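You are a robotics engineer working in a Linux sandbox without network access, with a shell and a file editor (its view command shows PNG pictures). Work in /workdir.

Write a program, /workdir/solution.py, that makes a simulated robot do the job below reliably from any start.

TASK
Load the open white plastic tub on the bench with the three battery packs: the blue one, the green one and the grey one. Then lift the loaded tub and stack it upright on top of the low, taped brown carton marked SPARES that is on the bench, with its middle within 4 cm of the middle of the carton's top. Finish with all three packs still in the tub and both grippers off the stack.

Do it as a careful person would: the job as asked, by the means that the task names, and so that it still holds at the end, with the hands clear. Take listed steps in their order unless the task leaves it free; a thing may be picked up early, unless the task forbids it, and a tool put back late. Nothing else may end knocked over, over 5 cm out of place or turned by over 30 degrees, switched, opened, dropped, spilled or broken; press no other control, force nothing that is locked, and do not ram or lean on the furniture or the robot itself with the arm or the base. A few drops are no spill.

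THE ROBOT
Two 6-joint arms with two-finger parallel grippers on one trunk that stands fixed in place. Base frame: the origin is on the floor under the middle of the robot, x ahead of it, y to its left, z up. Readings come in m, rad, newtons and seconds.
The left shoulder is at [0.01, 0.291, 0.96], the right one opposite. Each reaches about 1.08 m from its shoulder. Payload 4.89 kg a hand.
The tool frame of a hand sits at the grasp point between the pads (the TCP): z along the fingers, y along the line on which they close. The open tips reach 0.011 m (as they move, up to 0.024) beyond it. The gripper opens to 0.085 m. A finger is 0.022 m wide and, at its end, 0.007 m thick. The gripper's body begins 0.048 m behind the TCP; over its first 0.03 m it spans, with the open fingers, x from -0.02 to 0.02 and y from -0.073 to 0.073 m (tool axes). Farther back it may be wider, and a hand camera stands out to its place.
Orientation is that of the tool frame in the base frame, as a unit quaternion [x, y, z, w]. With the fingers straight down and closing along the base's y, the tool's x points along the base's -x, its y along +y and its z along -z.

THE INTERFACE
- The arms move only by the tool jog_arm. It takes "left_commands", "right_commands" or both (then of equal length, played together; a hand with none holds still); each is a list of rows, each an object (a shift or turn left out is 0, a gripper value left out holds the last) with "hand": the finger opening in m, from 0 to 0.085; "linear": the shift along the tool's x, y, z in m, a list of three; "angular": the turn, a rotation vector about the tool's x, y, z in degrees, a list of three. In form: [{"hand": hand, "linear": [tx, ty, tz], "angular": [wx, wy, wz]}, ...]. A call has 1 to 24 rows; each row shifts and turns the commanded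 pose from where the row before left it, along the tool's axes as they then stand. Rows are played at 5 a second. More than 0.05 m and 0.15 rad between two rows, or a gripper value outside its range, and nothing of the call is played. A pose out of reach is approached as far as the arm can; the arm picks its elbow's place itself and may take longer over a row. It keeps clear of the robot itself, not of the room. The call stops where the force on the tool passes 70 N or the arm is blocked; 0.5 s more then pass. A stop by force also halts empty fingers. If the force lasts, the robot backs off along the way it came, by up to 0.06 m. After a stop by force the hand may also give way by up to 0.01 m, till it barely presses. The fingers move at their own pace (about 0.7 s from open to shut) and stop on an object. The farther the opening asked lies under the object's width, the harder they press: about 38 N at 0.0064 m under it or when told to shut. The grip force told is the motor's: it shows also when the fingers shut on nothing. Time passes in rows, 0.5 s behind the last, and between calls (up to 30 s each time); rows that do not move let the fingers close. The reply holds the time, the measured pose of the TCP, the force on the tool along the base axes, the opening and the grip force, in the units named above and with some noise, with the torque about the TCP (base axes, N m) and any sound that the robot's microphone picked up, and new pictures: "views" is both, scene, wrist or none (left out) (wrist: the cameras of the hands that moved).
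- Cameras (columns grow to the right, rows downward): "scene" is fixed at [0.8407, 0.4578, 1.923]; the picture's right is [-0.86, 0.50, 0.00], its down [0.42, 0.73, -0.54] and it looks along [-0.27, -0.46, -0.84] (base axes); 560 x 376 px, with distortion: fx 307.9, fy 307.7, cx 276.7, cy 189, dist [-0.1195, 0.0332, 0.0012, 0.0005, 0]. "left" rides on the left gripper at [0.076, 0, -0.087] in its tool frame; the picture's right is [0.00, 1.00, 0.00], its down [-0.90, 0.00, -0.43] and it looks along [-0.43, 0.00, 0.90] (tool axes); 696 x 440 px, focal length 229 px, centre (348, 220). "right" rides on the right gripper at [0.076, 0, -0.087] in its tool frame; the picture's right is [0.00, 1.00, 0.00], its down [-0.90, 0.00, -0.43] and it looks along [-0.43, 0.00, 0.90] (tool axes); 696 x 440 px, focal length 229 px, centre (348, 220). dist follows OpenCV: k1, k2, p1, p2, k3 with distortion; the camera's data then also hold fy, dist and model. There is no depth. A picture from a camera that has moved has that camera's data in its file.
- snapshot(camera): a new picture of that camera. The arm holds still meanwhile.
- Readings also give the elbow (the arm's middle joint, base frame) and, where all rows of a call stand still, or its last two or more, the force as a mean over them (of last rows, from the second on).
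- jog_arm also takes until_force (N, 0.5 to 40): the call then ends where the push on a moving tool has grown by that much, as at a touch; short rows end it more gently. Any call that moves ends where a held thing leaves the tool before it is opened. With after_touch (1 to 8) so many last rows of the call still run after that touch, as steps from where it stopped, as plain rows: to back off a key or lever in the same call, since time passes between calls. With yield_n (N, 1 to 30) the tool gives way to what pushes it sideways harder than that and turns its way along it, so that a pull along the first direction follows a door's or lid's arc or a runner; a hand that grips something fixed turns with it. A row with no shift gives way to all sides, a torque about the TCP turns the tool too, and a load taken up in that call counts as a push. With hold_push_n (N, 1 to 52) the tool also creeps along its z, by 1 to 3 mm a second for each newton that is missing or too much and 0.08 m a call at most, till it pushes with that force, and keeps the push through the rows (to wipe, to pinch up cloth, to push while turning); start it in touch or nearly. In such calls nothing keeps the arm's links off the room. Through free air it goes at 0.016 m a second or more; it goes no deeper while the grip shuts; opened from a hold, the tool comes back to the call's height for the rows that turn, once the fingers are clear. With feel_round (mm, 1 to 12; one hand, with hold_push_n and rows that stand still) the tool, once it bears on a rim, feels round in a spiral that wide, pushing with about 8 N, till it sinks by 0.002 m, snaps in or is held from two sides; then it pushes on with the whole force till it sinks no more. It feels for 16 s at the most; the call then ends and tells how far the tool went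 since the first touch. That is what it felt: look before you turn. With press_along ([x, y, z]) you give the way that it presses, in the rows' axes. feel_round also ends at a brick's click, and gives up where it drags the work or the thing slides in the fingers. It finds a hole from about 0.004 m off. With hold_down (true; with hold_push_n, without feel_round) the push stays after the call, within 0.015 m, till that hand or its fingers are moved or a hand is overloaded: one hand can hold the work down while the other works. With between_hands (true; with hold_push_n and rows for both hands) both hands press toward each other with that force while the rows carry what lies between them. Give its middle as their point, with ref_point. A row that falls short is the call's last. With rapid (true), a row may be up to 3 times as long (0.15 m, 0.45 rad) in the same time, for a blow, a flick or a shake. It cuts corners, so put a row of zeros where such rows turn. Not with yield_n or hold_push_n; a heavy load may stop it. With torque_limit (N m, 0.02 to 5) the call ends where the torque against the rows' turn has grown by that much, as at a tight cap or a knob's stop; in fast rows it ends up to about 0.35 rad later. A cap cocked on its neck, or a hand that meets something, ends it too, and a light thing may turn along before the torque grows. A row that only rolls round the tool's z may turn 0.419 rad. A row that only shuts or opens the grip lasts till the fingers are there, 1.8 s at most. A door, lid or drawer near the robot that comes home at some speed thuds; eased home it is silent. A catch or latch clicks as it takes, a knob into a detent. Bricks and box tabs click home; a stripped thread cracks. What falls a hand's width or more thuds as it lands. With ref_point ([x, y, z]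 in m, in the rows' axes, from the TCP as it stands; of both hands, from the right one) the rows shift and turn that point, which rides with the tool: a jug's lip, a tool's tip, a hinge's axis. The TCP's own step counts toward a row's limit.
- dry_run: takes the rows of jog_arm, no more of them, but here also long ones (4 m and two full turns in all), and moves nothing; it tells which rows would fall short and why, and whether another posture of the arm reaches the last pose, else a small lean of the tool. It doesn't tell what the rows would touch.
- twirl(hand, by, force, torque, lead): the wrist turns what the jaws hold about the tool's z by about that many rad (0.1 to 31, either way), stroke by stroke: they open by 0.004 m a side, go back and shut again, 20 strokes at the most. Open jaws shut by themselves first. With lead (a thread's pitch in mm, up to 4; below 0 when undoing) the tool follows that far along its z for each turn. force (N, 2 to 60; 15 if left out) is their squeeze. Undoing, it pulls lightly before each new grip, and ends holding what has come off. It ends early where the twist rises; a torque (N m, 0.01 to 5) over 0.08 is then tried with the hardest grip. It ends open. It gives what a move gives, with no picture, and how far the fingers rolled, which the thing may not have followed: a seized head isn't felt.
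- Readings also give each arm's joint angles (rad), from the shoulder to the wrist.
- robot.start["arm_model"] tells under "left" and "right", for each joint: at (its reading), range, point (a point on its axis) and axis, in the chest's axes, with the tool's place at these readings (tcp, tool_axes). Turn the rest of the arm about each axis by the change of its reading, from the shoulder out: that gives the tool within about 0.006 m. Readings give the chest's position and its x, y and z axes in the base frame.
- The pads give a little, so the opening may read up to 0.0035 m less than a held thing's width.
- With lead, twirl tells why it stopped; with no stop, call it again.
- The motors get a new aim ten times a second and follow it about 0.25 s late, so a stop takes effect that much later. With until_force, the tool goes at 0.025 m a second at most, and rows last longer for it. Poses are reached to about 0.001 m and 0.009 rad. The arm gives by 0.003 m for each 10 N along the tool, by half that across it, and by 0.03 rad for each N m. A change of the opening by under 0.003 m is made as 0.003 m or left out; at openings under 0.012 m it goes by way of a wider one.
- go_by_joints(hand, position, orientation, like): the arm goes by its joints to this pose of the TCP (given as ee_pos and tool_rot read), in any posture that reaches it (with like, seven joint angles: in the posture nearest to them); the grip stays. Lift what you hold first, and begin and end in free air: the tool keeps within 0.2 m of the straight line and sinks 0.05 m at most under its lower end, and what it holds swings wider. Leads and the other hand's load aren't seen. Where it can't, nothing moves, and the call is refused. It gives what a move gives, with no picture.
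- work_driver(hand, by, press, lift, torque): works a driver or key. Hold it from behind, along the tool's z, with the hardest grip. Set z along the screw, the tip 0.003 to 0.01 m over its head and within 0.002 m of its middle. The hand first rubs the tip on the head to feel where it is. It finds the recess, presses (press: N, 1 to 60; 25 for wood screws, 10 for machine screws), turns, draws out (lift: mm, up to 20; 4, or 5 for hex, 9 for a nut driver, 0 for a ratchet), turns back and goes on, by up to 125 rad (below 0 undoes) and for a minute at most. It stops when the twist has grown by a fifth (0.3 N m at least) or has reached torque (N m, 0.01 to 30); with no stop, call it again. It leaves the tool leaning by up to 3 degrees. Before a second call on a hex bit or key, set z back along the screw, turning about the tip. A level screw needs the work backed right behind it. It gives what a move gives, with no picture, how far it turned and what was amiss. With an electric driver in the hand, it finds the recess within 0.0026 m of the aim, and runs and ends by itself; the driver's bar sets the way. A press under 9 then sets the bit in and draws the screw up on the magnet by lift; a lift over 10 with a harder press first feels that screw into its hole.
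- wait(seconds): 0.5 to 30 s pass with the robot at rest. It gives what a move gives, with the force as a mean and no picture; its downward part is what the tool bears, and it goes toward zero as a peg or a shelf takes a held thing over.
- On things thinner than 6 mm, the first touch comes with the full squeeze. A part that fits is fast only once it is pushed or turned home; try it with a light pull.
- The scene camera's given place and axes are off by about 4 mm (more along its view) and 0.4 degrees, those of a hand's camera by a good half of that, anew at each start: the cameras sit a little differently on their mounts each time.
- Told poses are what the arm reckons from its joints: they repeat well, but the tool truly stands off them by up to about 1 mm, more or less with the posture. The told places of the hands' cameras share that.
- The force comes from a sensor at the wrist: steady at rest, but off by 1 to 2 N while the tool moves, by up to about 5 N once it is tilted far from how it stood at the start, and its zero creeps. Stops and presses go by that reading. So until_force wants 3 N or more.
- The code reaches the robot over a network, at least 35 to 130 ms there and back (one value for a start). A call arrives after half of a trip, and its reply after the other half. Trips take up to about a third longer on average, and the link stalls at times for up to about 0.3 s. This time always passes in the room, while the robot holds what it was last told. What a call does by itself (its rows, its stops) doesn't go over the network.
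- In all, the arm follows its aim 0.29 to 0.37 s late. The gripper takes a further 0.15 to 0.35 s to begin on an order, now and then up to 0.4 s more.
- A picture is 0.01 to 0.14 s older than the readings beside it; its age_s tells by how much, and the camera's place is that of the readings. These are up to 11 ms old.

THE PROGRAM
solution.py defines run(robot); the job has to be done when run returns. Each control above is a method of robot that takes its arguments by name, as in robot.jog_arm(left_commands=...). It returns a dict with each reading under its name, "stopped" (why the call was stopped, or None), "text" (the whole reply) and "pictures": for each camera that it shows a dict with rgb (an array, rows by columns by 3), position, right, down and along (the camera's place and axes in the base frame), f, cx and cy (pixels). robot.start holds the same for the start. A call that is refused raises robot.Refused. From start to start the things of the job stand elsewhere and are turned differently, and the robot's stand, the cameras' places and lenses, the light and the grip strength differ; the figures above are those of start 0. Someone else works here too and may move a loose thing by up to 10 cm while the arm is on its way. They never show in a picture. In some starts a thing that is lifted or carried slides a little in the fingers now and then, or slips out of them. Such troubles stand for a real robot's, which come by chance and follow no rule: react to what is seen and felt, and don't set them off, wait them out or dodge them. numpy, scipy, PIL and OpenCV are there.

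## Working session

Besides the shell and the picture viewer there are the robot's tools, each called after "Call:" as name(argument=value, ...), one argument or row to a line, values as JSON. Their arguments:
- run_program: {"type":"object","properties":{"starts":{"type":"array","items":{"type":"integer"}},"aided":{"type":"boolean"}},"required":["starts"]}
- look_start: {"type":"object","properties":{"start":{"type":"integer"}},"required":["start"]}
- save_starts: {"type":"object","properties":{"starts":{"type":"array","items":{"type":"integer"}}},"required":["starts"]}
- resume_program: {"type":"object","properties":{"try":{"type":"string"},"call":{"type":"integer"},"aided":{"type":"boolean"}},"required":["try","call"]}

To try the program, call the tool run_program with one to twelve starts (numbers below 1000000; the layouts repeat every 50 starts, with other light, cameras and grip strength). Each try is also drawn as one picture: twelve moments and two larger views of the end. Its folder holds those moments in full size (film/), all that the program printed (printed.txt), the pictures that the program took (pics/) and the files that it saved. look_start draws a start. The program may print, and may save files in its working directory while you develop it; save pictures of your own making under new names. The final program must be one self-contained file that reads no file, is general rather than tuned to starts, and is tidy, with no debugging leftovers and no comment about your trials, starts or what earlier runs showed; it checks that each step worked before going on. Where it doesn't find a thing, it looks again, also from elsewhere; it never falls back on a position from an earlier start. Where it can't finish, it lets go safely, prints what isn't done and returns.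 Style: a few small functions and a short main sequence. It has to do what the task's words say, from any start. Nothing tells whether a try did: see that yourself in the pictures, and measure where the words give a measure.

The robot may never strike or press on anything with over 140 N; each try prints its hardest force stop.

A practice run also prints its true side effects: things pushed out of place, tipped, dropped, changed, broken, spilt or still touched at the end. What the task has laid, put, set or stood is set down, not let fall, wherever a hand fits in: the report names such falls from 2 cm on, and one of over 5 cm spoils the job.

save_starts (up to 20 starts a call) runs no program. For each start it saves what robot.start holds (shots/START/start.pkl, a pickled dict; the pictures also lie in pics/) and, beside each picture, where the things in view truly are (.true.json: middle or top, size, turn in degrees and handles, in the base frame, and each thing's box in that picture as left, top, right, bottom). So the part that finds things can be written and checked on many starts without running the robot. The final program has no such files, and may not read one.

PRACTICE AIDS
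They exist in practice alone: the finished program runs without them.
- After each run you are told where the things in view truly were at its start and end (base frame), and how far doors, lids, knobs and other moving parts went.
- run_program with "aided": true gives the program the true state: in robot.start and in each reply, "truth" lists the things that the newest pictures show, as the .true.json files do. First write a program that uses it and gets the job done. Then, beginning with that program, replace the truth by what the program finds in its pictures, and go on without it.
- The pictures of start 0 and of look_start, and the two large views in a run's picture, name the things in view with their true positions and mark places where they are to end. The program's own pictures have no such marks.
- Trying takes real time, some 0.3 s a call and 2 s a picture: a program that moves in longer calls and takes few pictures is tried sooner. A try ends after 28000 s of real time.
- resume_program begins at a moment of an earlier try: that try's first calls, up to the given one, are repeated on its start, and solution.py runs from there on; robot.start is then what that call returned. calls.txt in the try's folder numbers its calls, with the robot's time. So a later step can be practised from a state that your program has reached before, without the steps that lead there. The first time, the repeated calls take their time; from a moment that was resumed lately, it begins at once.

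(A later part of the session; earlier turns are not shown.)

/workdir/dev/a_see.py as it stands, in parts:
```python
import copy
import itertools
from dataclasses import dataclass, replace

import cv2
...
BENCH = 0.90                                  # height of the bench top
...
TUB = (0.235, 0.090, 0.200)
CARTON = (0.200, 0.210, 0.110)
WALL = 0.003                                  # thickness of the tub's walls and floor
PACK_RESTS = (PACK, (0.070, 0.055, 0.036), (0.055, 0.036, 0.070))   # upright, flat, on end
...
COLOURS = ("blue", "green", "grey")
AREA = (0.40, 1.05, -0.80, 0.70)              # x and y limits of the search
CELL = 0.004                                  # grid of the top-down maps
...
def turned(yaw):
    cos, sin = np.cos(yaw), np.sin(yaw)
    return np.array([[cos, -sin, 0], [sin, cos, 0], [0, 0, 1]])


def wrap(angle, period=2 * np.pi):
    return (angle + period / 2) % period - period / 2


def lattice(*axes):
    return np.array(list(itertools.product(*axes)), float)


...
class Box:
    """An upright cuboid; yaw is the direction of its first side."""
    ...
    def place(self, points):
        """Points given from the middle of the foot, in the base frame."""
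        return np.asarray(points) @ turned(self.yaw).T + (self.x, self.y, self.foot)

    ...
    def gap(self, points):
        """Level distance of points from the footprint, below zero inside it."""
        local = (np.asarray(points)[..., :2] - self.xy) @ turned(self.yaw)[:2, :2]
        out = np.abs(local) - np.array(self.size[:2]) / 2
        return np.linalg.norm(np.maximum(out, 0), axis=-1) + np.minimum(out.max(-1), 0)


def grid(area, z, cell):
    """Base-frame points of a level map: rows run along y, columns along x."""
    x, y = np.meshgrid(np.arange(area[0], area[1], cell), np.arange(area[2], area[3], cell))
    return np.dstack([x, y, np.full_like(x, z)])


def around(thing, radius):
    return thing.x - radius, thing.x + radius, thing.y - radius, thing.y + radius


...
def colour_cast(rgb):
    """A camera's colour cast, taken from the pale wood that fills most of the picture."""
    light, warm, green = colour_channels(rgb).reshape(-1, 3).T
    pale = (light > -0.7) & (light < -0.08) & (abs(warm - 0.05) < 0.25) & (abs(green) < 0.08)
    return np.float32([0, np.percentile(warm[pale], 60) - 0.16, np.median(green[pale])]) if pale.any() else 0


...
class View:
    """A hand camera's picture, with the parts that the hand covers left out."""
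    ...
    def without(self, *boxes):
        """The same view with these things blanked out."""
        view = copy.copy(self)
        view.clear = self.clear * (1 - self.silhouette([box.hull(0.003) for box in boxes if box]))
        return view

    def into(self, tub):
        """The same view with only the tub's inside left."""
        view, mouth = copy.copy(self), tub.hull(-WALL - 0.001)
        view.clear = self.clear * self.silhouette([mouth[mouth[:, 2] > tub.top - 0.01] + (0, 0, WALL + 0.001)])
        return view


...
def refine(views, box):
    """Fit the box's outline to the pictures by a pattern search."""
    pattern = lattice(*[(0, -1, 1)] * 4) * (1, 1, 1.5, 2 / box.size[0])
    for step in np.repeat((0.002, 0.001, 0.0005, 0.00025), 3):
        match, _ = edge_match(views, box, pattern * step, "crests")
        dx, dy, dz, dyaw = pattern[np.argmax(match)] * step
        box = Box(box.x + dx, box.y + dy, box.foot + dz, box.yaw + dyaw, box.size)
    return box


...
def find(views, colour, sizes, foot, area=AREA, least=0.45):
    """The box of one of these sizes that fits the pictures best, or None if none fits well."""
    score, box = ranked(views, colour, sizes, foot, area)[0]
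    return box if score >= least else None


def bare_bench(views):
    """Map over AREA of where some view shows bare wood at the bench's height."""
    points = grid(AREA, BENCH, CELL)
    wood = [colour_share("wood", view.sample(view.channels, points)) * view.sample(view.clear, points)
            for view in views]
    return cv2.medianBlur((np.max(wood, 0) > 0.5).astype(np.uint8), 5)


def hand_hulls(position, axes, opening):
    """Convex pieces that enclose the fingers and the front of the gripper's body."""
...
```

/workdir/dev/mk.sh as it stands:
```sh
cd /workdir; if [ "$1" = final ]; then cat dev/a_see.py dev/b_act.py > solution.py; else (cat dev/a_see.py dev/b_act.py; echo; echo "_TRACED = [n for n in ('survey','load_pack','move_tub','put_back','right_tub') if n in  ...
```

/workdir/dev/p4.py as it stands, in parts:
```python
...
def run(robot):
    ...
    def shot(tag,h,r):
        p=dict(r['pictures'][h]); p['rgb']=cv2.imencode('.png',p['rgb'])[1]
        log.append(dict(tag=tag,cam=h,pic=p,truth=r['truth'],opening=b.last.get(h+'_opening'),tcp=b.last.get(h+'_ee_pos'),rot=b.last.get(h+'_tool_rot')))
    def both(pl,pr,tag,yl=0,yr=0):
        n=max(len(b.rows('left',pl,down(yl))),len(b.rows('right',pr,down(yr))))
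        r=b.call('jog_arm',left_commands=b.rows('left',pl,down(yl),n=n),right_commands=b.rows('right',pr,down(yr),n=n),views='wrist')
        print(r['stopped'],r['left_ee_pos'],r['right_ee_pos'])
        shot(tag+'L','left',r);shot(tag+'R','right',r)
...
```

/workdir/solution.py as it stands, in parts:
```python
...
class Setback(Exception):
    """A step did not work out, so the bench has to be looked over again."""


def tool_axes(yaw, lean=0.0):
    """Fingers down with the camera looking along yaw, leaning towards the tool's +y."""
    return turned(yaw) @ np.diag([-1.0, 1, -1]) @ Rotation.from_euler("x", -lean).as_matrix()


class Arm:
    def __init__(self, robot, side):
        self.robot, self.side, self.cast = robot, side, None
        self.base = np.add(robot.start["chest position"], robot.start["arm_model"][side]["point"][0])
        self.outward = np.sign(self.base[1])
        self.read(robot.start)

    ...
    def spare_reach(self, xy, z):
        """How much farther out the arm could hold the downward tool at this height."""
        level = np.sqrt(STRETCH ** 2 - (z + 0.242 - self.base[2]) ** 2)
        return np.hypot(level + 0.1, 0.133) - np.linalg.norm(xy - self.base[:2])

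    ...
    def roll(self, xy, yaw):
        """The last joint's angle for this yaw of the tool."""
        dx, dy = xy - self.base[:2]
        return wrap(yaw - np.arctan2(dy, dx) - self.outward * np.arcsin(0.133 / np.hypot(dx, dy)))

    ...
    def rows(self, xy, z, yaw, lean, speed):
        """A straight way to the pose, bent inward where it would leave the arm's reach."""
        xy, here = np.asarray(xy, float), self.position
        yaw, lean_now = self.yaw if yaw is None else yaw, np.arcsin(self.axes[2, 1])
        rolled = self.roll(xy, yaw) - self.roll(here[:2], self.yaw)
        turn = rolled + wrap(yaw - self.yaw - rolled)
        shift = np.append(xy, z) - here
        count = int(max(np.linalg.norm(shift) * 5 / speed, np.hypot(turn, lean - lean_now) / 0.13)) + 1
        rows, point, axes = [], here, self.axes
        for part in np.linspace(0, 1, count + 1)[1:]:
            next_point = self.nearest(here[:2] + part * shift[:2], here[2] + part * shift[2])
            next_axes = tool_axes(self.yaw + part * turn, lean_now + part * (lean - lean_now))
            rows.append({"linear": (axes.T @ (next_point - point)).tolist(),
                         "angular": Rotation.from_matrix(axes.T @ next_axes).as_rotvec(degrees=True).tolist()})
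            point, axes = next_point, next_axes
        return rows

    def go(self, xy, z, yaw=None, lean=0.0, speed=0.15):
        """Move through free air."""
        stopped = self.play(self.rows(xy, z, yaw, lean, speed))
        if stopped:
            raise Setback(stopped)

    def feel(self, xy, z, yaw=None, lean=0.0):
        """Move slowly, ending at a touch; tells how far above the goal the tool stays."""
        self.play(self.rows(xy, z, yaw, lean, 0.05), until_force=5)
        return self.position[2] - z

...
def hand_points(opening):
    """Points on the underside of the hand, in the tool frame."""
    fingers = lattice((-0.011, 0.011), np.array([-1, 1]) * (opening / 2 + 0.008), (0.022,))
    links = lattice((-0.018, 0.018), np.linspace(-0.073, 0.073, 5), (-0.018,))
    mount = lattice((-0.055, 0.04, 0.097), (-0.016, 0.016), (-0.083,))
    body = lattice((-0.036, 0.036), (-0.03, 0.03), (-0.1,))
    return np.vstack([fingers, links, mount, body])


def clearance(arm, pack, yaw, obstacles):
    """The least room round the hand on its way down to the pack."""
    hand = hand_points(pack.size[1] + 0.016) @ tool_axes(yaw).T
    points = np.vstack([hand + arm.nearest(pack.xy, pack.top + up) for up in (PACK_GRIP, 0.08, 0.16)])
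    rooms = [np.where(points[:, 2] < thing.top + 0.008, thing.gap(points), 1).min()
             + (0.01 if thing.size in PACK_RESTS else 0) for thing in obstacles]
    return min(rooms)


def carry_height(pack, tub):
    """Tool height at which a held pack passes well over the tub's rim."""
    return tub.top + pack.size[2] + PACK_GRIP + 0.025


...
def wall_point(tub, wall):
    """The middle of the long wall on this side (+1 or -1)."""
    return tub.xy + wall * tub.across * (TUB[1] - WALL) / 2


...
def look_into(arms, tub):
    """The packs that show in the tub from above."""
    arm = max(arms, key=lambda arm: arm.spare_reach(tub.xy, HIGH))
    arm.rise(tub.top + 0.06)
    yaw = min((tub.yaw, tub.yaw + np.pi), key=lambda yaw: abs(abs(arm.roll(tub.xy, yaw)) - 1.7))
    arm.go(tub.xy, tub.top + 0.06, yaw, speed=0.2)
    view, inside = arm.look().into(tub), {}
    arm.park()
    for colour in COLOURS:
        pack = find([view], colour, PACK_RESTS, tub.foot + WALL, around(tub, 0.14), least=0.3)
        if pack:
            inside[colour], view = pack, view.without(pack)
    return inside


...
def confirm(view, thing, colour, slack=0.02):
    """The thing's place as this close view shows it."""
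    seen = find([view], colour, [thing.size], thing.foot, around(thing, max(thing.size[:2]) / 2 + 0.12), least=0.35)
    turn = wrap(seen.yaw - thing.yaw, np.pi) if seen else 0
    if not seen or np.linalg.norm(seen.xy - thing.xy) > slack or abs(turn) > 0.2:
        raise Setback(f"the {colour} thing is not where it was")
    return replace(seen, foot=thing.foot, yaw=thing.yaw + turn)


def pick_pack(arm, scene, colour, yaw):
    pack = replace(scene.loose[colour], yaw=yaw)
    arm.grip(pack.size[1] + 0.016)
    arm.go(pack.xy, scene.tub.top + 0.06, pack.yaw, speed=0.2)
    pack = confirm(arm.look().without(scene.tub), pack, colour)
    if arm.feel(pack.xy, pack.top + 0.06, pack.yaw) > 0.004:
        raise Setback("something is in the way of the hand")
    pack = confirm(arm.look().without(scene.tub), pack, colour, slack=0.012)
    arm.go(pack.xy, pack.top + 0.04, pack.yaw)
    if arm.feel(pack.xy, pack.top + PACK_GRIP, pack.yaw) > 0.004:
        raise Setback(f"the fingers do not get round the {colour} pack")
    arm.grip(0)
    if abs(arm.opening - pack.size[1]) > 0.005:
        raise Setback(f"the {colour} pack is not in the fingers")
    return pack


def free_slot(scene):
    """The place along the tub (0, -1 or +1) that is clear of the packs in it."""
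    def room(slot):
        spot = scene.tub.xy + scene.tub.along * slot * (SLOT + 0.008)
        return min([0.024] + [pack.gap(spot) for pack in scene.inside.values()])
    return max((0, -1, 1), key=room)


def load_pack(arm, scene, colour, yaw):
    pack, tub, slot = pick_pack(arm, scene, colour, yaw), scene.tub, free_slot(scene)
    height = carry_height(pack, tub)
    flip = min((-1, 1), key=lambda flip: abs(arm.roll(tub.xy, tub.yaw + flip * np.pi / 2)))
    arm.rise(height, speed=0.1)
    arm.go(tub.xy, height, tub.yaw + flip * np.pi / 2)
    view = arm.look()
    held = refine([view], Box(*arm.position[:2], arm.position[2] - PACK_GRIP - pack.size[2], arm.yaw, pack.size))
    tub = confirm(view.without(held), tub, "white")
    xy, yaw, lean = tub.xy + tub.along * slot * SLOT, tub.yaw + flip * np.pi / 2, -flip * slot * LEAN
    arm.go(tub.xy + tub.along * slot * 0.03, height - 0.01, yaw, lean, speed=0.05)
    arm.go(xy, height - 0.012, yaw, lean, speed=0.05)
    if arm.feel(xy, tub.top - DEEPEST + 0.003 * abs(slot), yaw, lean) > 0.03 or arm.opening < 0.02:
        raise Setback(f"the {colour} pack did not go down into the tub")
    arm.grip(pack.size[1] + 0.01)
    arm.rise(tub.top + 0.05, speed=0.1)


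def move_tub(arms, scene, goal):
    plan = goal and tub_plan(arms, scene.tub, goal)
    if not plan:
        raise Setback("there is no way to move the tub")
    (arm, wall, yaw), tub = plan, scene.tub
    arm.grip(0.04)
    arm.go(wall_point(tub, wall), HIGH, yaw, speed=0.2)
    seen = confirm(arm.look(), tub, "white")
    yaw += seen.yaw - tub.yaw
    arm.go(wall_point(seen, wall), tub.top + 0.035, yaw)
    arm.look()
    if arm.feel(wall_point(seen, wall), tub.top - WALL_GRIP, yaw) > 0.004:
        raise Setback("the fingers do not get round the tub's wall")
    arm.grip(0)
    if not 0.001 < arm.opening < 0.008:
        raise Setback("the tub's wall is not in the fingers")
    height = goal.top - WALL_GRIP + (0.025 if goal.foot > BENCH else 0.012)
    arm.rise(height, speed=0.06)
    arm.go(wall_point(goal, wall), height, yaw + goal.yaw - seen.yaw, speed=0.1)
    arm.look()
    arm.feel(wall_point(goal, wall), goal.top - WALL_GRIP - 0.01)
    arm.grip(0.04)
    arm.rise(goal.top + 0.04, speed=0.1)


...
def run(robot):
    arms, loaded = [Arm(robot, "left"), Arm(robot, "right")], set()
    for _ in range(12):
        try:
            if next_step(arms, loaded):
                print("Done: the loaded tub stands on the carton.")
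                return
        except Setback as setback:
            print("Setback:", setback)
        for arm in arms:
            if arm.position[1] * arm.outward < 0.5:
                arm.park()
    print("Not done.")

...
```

View /tmp/m.png

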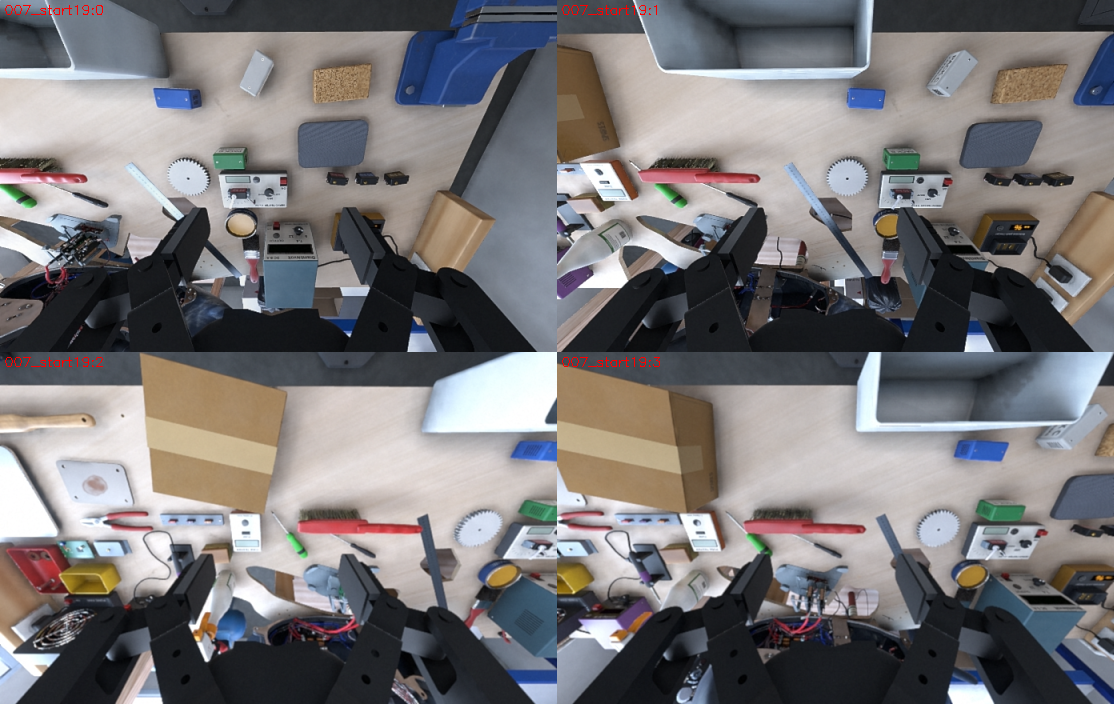

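```bash
cd /workdir && cp dev/b_act.py dev/b_act_v1.py && python3 - <<'EOF'
s=open('dev/a_see.py').read()
s=s.replace("import itertools\n","import itertools\nfrom contextlib import contextmanager\n")
open('dev/a_see.py','w').write(s)
EOF
cat > dev/b_act.py <<'EOF'


# ---------------------------------------------------------------- moving

STRETCH = 0.81                                # farthest use of upper arm and forearm
WRIST = 0.242                                 # from the wrist's last bend to the grasp point
HIGH = 1.26                                   # tool height for travel and for looking round
PACK_GRIP = 0.004                             # tool height over a pack's top when gripping it
WALL_GRIP = 0.025                             # tool depth under the rim when gripping the tub
DEEPEST = 0.081                               # tool depth at which the camera mount nears the rim
SLOT, LEAN = 0.042, np.radians(5)             # the outer places in the tub, and the lean that reaches them


class Setback(Exception):
    """A step did not work out, so the bench has to be looked over again."""


def tool_axes(yaw, lean=0.0):
    """Fingers down with the camera looking along yaw, leaning towards the tool's +y."""
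    return turned(yaw) @ np.diag([-1.0, 1, -1]) @ Rotation.from_euler("x", -lean).as_matrix()


class Arm:
    def __init__(self, robot, side):
        self.robot, self.side, self.cast = robot, side, None
        self.base = np.add(robot.start["chest position"], robot.start["arm_model"][side]["point"][0])
        self.outward = np.sign(self.base[1])
        self.read(robot.start)

    def read(self, reply):
        self.position = np.array(reply[self.side + "_ee_pos"])
        self.axes = Rotation.from_quat(reply[self.side + "_tool_rot"]).as_matrix()
        self.opening = reply[self.side + "_opening"]
        self.yaw, self.lean = np.arctan2(-self.axes[1, 0], -self.axes[0, 0]), np.arcsin(self.axes[2, 1])

    def spare_reach(self, xy, z):
        """How much farther out the arm could hold the downward tool at this height."""
        level = np.sqrt(STRETCH ** 2 - (z + WRIST - self.base[2]) ** 2)
        return np.hypot(level + 0.1, 0.133) - np.linalg.norm(xy - self.base[:2])

    def nearest(self, point, axes):
        """The point itself, or the nearest one at its height that the tool reaches with these axes."""
        wrist = point[:2] - WRIST * axes[:2, 2]
        inward = (self.base[:2] - wrist) / np.linalg.norm(self.base[:2] - wrist)
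        return point + np.append(inward, 0) * max(0, -self.spare_reach(wrist, point[2]))

    def roll(self, xy, yaw):
        """The last joint's angle for this yaw of the tool."""
        dx, dy = xy - self.base[:2]
        return wrap(yaw - np.arctan2(dy, dx) - self.outward * np.arcsin(0.133 / np.hypot(dx, dy)))

    def rows(self, xy, z, yaw, lean, speed):
        """A straight way to the pose, bent inward where it would leave the arm's reach."""
        rolled = self.roll(xy, yaw) - self.roll(self.position[:2], self.yaw)
        turn, tilt = rolled + wrap(yaw - self.yaw - rolled), lean - self.lean
        shift = np.append(xy, z) - self.position
        count = int(max(np.linalg.norm(shift) * 5 / speed, np.hypot(turn, tilt) / 0.13)) + 1
        rows, point, axes = [], self.position, self.axes
        for part in np.linspace(0, 1, count + 1)[1:]:
            next_axes = tool_axes(self.yaw + part * turn, self.lean + part * tilt)
            next_point = self.nearest(self.position + part * shift, next_axes)
            rows.append({"linear": (axes.T @ (next_point - point)).tolist(),
                         "angular": Rotation.from_matrix(axes.T @ next_axes).as_rotvec(degrees=True).tolist()})
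            point, axes = next_point, next_axes
        return rows

    def play(self, rows, **options):
        """Play the rows; tells why they were stopped, if they were."""
        for first in range(0, len(rows), 24):
            try:
                reply = self.robot.jog_arm(**{self.side + "_commands": rows[first:first + 24]}, **options)
            except self.robot.Refused as refusal:
                raise Setback(f"a move was refused: {refusal}") from refusal
            self.read(reply)
            if reply["stopped"]:
                return reply["stopped"]
        return None

    def go(self, xy, z, yaw, lean=0.0, speed=0.15):
        """Move through free air."""
        stopped = self.play(self.rows(xy, z, yaw, lean, speed))
        if stopped:
            raise Setback(stopped)

    def feel(self, xy, z, yaw, lean=0.0):
        """Move slowly, ending at a touch; tells how far above the goal the tool stays."""
        self.play(self.rows(xy, z, yaw, lean, 0.05), until_force=5)
        return self.position[2] - z

    def rise(self, z, speed=0.12):
        if z > self.position[2] + 0.002:
            self.go(self.position[:2], z, self.yaw, self.lean, speed)

    def grip(self, opening):
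        self.play([{"hand": float(np.clip(opening, 0, 0.085))}])

    def holds(self):
        """Whether the shut fingers have anything between them."""
        self.grip(0)
        return self.opening > WALL / 2

    def look(self):
        picture = self.robot.snapshot(camera=self.side)["pictures"][self.side]
        if self.cast is None:
            self.cast = colour_cast(picture["rgb"])
        return View(picture, self.cast, hand_hulls(self.position, self.axes, self.opening))

    def park(self):
        spot = np.array([0.45, 0.55 * self.outward])
        if np.linalg.norm(self.position[:2] - spot) > 0.01:
            self.rise(HIGH)
            self.go(spot, HIGH, 0, speed=0.2)


# ---------------------------------------------------------------- planning

@dataclass
class Scene:
    tub: Box
    carton: Box
    loose: dict                               # packs on the bench, by colour
    inside: dict                              # packs seen in the tub, by colour
    bare: np.ndarray                          # map of the bare bench


def span(pack, yaw):
    """The pack's width between fingers that stand at this yaw."""
    return pack.size[1] if abs(np.cos(yaw - pack.yaw)) > 0.7 else pack.size[0]


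def hand_points(opening):
    """Points on the underside of the hand, in the tool frame."""
    fingers = lattice((-0.011, 0.011), np.array([-1, 1]) * (opening / 2 + 0.008), (0.022,))
    links = lattice((-0.018, 0.018), np.linspace(-0.073, 0.073, 5), (-0.018,))
    mount = lattice((-0.055, 0.04, 0.097), (-0.016, 0.016), (-0.083,))
    body = lattice((-0.036, 0.036), (-0.03, 0.03), (-0.1,))
    return np.vstack([fingers, links, mount, body])


def clearance(arm, pack, yaw, obstacles):
    """The least room round the hand on its way down to the pack."""
    axes = tool_axes(yaw)
    hand = hand_points(span(pack, yaw) + 0.016) @ axes.T
    points = np.vstack([hand + arm.nearest(np.append(pack.xy, pack.top + up), axes) for up in (PACK_GRIP, 0.08, 0.16)])
    return min(np.where(points[:, 2] < thing.top + 0.008, thing.gap(points), 1).min()
               + (0.01 if thing.size in PACK_RESTS else 0) for thing in obstacles)


def carry_height(pack, tub):
    """Tool height at which a held pack passes well over the tub's rim."""
    return tub.top + pack.size[2] + PACK_GRIP + 0.025


def pack_plans(arms, scene, tub, margin=0.0):
    """For each pack that can be loaded with the tub there: the merit, the arm and its yaw."""
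    plans = {}
    for (colour, pack), arm in itertools.product(scene.loose.items(), arms):
        if min(arm.spare_reach(pack.xy, pack.top + 0.02),
               arm.spare_reach(tub.xy, carry_height(pack, tub)) - 0.02 - margin) < 0:
            continue
        obstacles = [tub, scene.carton] + [other for other in scene.loose.values() if other is not pack]
        for yaw in pack.yaw + np.arange(4) * np.pi / 2:
            roll, room = abs(arm.roll(pack.xy, yaw)), clearance(arm, pack, yaw, obstacles)
            merit = min(room, 0.04) - 0.002 * roll - 2 * span(pack, yaw)
            if roll < 2.9 and room > 0.012 + margin and merit > plans.get(colour, [-1])[0]:
                plans[colour] = merit, arm, yaw
    return plans


def wall_point(tub, wall):
    """The middle of the long wall on this side (+1 or -1)."""
    return tub.xy + wall * tub.across * (TUB[1] - WALL) / 2


def tub_plan(arms, tub, goals):
    """The best way to take the tub to one of these goals: arm, wall, tool yaw and goal; or None."""
    plans = []
    for arm, wall, flip, goal in itertools.product(arms, (-1, 1), (0, np.pi), goals):
        spare = min(arm.spare_reach(wall_point(box, wall), box.top + 0.035) for box in (tub, goal))
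        rolls = [arm.roll(wall_point(box, wall), box.yaw + flip) for box in (tub, goal)]
        if spare > 0 and max(np.abs(rolls)) < 2.6:
            merit = min(spare, 0.03) - 0.002 * max(np.abs(rolls)) - 0.01 * abs(goal.yaw - tub.yaw)
            plans.append((merit, arm, wall, tub.yaw + flip, goal))
    return max(plans, key=lambda plan: plan[0])[1:] if plans else None


def stack_plan(arms, tub, carton):
    goals = [Box(carton.x, carton.y, carton.top, tub.yaw + turn, TUB) for turn in np.radians(range(-90, 91, 30))]
    return tub_plan(arms, tub, goals)


def shift_plan(arms, scene):
    """A plan that takes the tub over bare bench to the nearest place from which the job can go on."""
    tub, cells = scene.tub, grid(AREA, BENCH, CELL)
    free = (scene.bare > 0) | (tub.gap(cells) < 0.012)
    for thing in [scene.carton, *scene.loose.values()]:
        free &= thing.gap(cells) > 0.008
    sole = lattice(np.linspace(-0.5, 0.5, 17), np.linspace(-0.5, 0.5, 7), (0,)) * TUB

    def shifted(move):
        return replace(tub, x=tub.x + move[0], y=tub.y + move[1], yaw=tub.yaw + move[2])

    def fits(box):
        columns, rows = ((box.place(sole)[:, :2] - AREA[::2]) / CELL).round().astype(int).T
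        return free[rows.clip(0, free.shape[0] - 1), columns.clip(0, free.shape[1] - 1)].all()

    def use(box):
        """The share of what is left to do that can be done with the tub there."""
        if scene.loose:
            return len(pack_plans(arms, scene, box, margin=0.01)) / len(scene.loose)
        return stack_plan(arms, replace(box, foot=BENCH + 0.02), scene.carton) is not None

    moves = lattice(np.arange(-0.21, 0.22, 0.015), np.arange(-0.3, 0.31, 0.015), np.radians(range(-90, 91, 15)))
    best, most = None, 0
    for move in moves[np.argsort(np.linalg.norm(moves * (1, 1, 0.08), axis=1))]:
        if most < 1 and all(fits(shifted(move * part)) for part in (1, 0.8, 0.6, 0.4, 0.2)):
            share = use(shifted(move))
            plan = share > most and tub_plan(arms, tub, [shifted(move)])
            if plan:
                best, most = plan, share
    return best


# ---------------------------------------------------------------- looking

def look_round(arms, thorough):
    """Pictures of the bench with one arm after the other, from more sides if thorough."""
    spots = [(0.67, 0.38, 0), (0.61, 0.12, 0), (0.70, 0.22, np.pi / 2), (0.72, 0.3, -2.0)]
    views = []
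    for arm in arms:
        arm.rise(HIGH)
        arm.grip(0.085)
        for x, y, yaw in spots[:4 if thorough else 2]:
            arm.go(np.array([x, y * arm.outward]), HIGH, yaw * arm.outward, speed=0.2)
            views.append(arm.look())
        arm.park()
    return views


def look_into(arm, tub):
    """The packs that show in the tub from above."""
    yaw = min((tub.yaw, tub.yaw + np.pi), key=lambda yaw: abs(abs(arm.roll(tub.xy, yaw)) - 1.7))
    arm.rise(tub.top + 0.06)
    arm.grip(0.085)
    arm.go(tub.xy, tub.top + 0.06, yaw, speed=0.2)
    view, inside = arm.look().into(tub), {}
    for colour in COLOURS:
        pack = find([view], colour, PACK_RESTS, tub.foot + WALL, around(tub, 0.14))
        if pack:
            inside[colour], view = pack, view.without(pack)
    return inside


def survey(arms, loaded, thorough):
    """Find the tub, the carton and the packs; those seen in the tub join the loaded ones."""
    views = look_round(arms, thorough)
    tub = find(views, "white", [TUB], BENCH) or find(views, "white", [TUB], BENCH + CARTON[2])
    views = [view.without(tub) for view in views]
    carton = find(views, "brown", [CARTON], BENCH)
    if not (tub and carton):
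        raise Setback("the upright tub or the carton is not to be seen")
    carton = replace(carton, foot=BENCH)
    tub = replace(tub, foot=min((BENCH, carton.top), key=lambda level: abs(level - tub.foot)))
    views, loose = [view.without(carton) for view in views], {}
    for colour in COLOURS:
        pack = colour not in loaded and find(views, colour, PACK_RESTS, BENCH)
        if pack:
            loose[colour] = replace(pack, foot=BENCH)
            views = [view.without(pack) for view in views]
    scene = Scene(tub, carton, loose, {}, bare_bench(views))
    if len(loose) < len(COLOURS):
        arm = max(arms, key=lambda arm: arm.spare_reach(tub.xy, HIGH))
        scene.inside = look_into(arm, tub)
        loaded.update(set(scene.inside) - set(loose))
        arm.park()
    return scene


def confirm(view, thing, colour, slack=0.02):
    """The thing's place as this close view shows it."""
    seen = find([view], colour, [thing.size], thing.foot, around(thing, max(thing.size[:2]) / 2 + 0.12))
    turn = wrap(seen.yaw - thing.yaw, np.pi) if seen else 0
    if not seen or np.linalg.norm(seen.xy - thing.xy) > slack or abs(turn) > 0.2:
        raise Setback(f"the {colour} thing is not where it was")
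    return replace(seen, foot=thing.foot, yaw=thing.yaw + turn)


# ---------------------------------------------------------------- the job

@contextmanager
def lifted(arm, name, width, height):
    """Grip what is between the fingers and lift it. It is let go at the end, after a setback where it was taken."""
    spot, yaw = arm.position, arm.yaw
    try:
        if not arm.holds() or abs(arm.opening - width) > 0.005:
            raise Setback(f"the {name} is not in the fingers")
        arm.rise(height, speed=0.1)
        yield
    except Setback:
        if np.linalg.norm(arm.position - spot) > 0.005 and arm.holds():
            arm.rise(height)
            arm.go(spot[:2], height, yaw, speed=0.1)
            arm.feel(spot[:2], spot[2] - 0.003, yaw)
        arm.grip(max(width + 0.01, 0.035))
        raise
    arm.grip(max(width + 0.01, 0.035))


def reach_pack(arm, scene, colour, yaw):
    """Bring the open fingers round the pack, checking its place on the way."""
    pack = scene.loose[colour]
    offset = yaw - pack.yaw
    arm.grip(span(pack, yaw) + 0.016)
    arm.go(pack.xy, scene.tub.top + 0.06, yaw, speed=0.2)
    for height, slack in ((0.06, 0.02), (PACK_GRIP, 0.012)):
        pack = confirm(arm.look().without(scene.tub), pack, colour, slack)
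        blocked = arm.feel(pack.xy, pack.top + max(height, 0.04), pack.yaw + offset) > 0.004
        if blocked or arm.feel(pack.xy, pack.top + height, pack.yaw + offset) > 0.004:
            raise Setback(f"the fingers do not get round the {colour} pack")
    return pack


def free_slot(scene):
    """The place along the tub (0, -1 or +1) that is clear of the packs in it."""
    def room(slot):
        spot = scene.tub.xy + scene.tub.along * slot * (SLOT + 0.005)
        return min([0.022] + [pack.gap(spot) for pack in scene.inside.values()])
    return max((0, -1, 1), key=room)


def load_pack(arm, scene, colour, yaw):
    pack, tub = reach_pack(arm, scene, colour, yaw), scene.tub
    height, width, slot = carry_height(pack, tub), span(pack, yaw), free_slot(scene)
    flip = min((-1, 1), key=lambda flip: abs(arm.roll(tub.xy, tub.yaw + flip * np.pi / 2)))
    with lifted(arm, f"{colour} pack", width, height):
        arm.go(tub.xy, height, tub.yaw + flip * np.pi / 2)
        held = Box(*arm.position[:2], height - PACK_GRIP - pack.size[2], arm.yaw + pack.yaw - yaw, pack.size)
        scene.tub = tub = confirm(arm.look().without(held), tub, "white")
        xy, yaw, lean = tub.xy + tub.along * slot * SLOT, tub.yaw + flip * np.pi / 2, -flip * slot * LEAN
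        arm.go(xy, height, yaw, lean, speed=0.05)
        if arm.feel(xy, tub.top - DEEPEST + 0.002 * abs(slot), yaw, lean) > 0.03 or not arm.holds():
            raise Setback(f"the {colour} pack did not go down into the tub")
    del scene.loose[colour]


def move_tub(plan, scene):
    """Carry the tub by a long wall and set it down at the plan's goal."""
    if not plan:
        raise Setback("no arm can take the tub to where it is needed")
    arm, wall, yaw, goal = plan
    offset, stacking = yaw - scene.tub.yaw, goal.foot > BENCH
    arm.grip(0.04)
    arm.go(wall_point(scene.tub, wall), HIGH, yaw, speed=0.2)
    tub = confirm(arm.look(), scene.tub, "white")
    arm.go(wall_point(tub, wall), tub.top + 0.035, tub.yaw + offset)
    arm.look()
    if arm.feel(wall_point(tub, wall), tub.top - WALL_GRIP, tub.yaw + offset) > 0.004:
        raise Setback("the fingers do not get round the tub's wall")
    xy, z, yaw = wall_point(goal, wall), goal.top - WALL_GRIP, goal.yaw + offset
    clear = 0.03 if stacking else 0.015
    with lifted(arm, "tub's wall", WALL, z + clear):
        arm.go(xy, z + clear, yaw, speed=0.1)
        if stacking:
            confirm(arm.look().without(replace(goal, foot=goal.foot + clear)), scene.carton, "brown")
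        if not 0.002 < arm.feel(xy, z - 0.012, yaw) < 0.012 + clear:
            raise Setback("the tub did not come to stand")
    arm.rise(goal.top + 0.06)
    scene.tub = goal


def take_turn(arms, arm):
    """Get the other arm out of this one's way."""
    for other in arms:
        if other is not arm:
            other.park()


def load_tub(arms, scene, loaded):
    """Load the packs that are on the bench, moving the tub nearer where the arms need it."""
    while scene.loose:
        plans = pack_plans(arms, scene, scene.tub)
        if plans:
            colour = max(plans, key=lambda colour: plans[colour][0])
            _, arm, yaw = plans[colour]
            take_turn(arms, arm)
            load_pack(arm, scene, colour, yaw)
            loaded.add(colour)
        else:
            plan = shift_plan(arms, scene)
            arm = plan and plan[0]
            take_turn(arms, arm)
            move_tub(plan, scene)
        scene.inside = look_into(arm, scene.tub)
    missing = [colour for colour in COLOURS if colour not in loaded]
    if missing:
        raise Setback(f"no {' or '.join(missing)} pack is to be seen")


def stack_tub(arms, scene):
    if not stack_plan(arms, scene.tub, scene.carton):
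        plan = shift_plan(arms, scene)
        take_turn(arms, plan and plan[0])
        move_tub(plan, scene)
    plan = stack_plan(arms, scene.tub, scene.carton)
    take_turn(arms, plan and plan[0])
    move_tub(plan, scene)


def stacked(scene):
    return scene.tub.foot > BENCH and np.linalg.norm(scene.tub.xy - scene.carton.xy) < 0.025


def run(robot):
    arms, loaded, trouble = [Arm(robot, "left"), Arm(robot, "right")], set(), None
    for _ in range(8):
        try:
            for arm in arms:
                arm.rise(HIGH)
            for arm in arms:
                arm.park()
            scene = survey(arms, loaded, thorough=trouble is not None)
            trouble = None
            load_tub(arms, scene, loaded)
            if stacked(scene):
                print("Done: the loaded tub stands on the carton.")
                return
            stack_tub(arms, scene)
        except Setback as setback:
            trouble = setback
            print("Setback:", setback)
    print("Not done:", trouble)
EOF
sed -i "s/('survey','load_pack','move_tub','put_back','right_tub')/('survey','load_pack','move_tub','shift_plan','right_tub')/" dev/mk.sh; sh dev/mk.sh; grep -n '"views"\|views=' dev/b_act.py | head
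```

```text
(no output)
```

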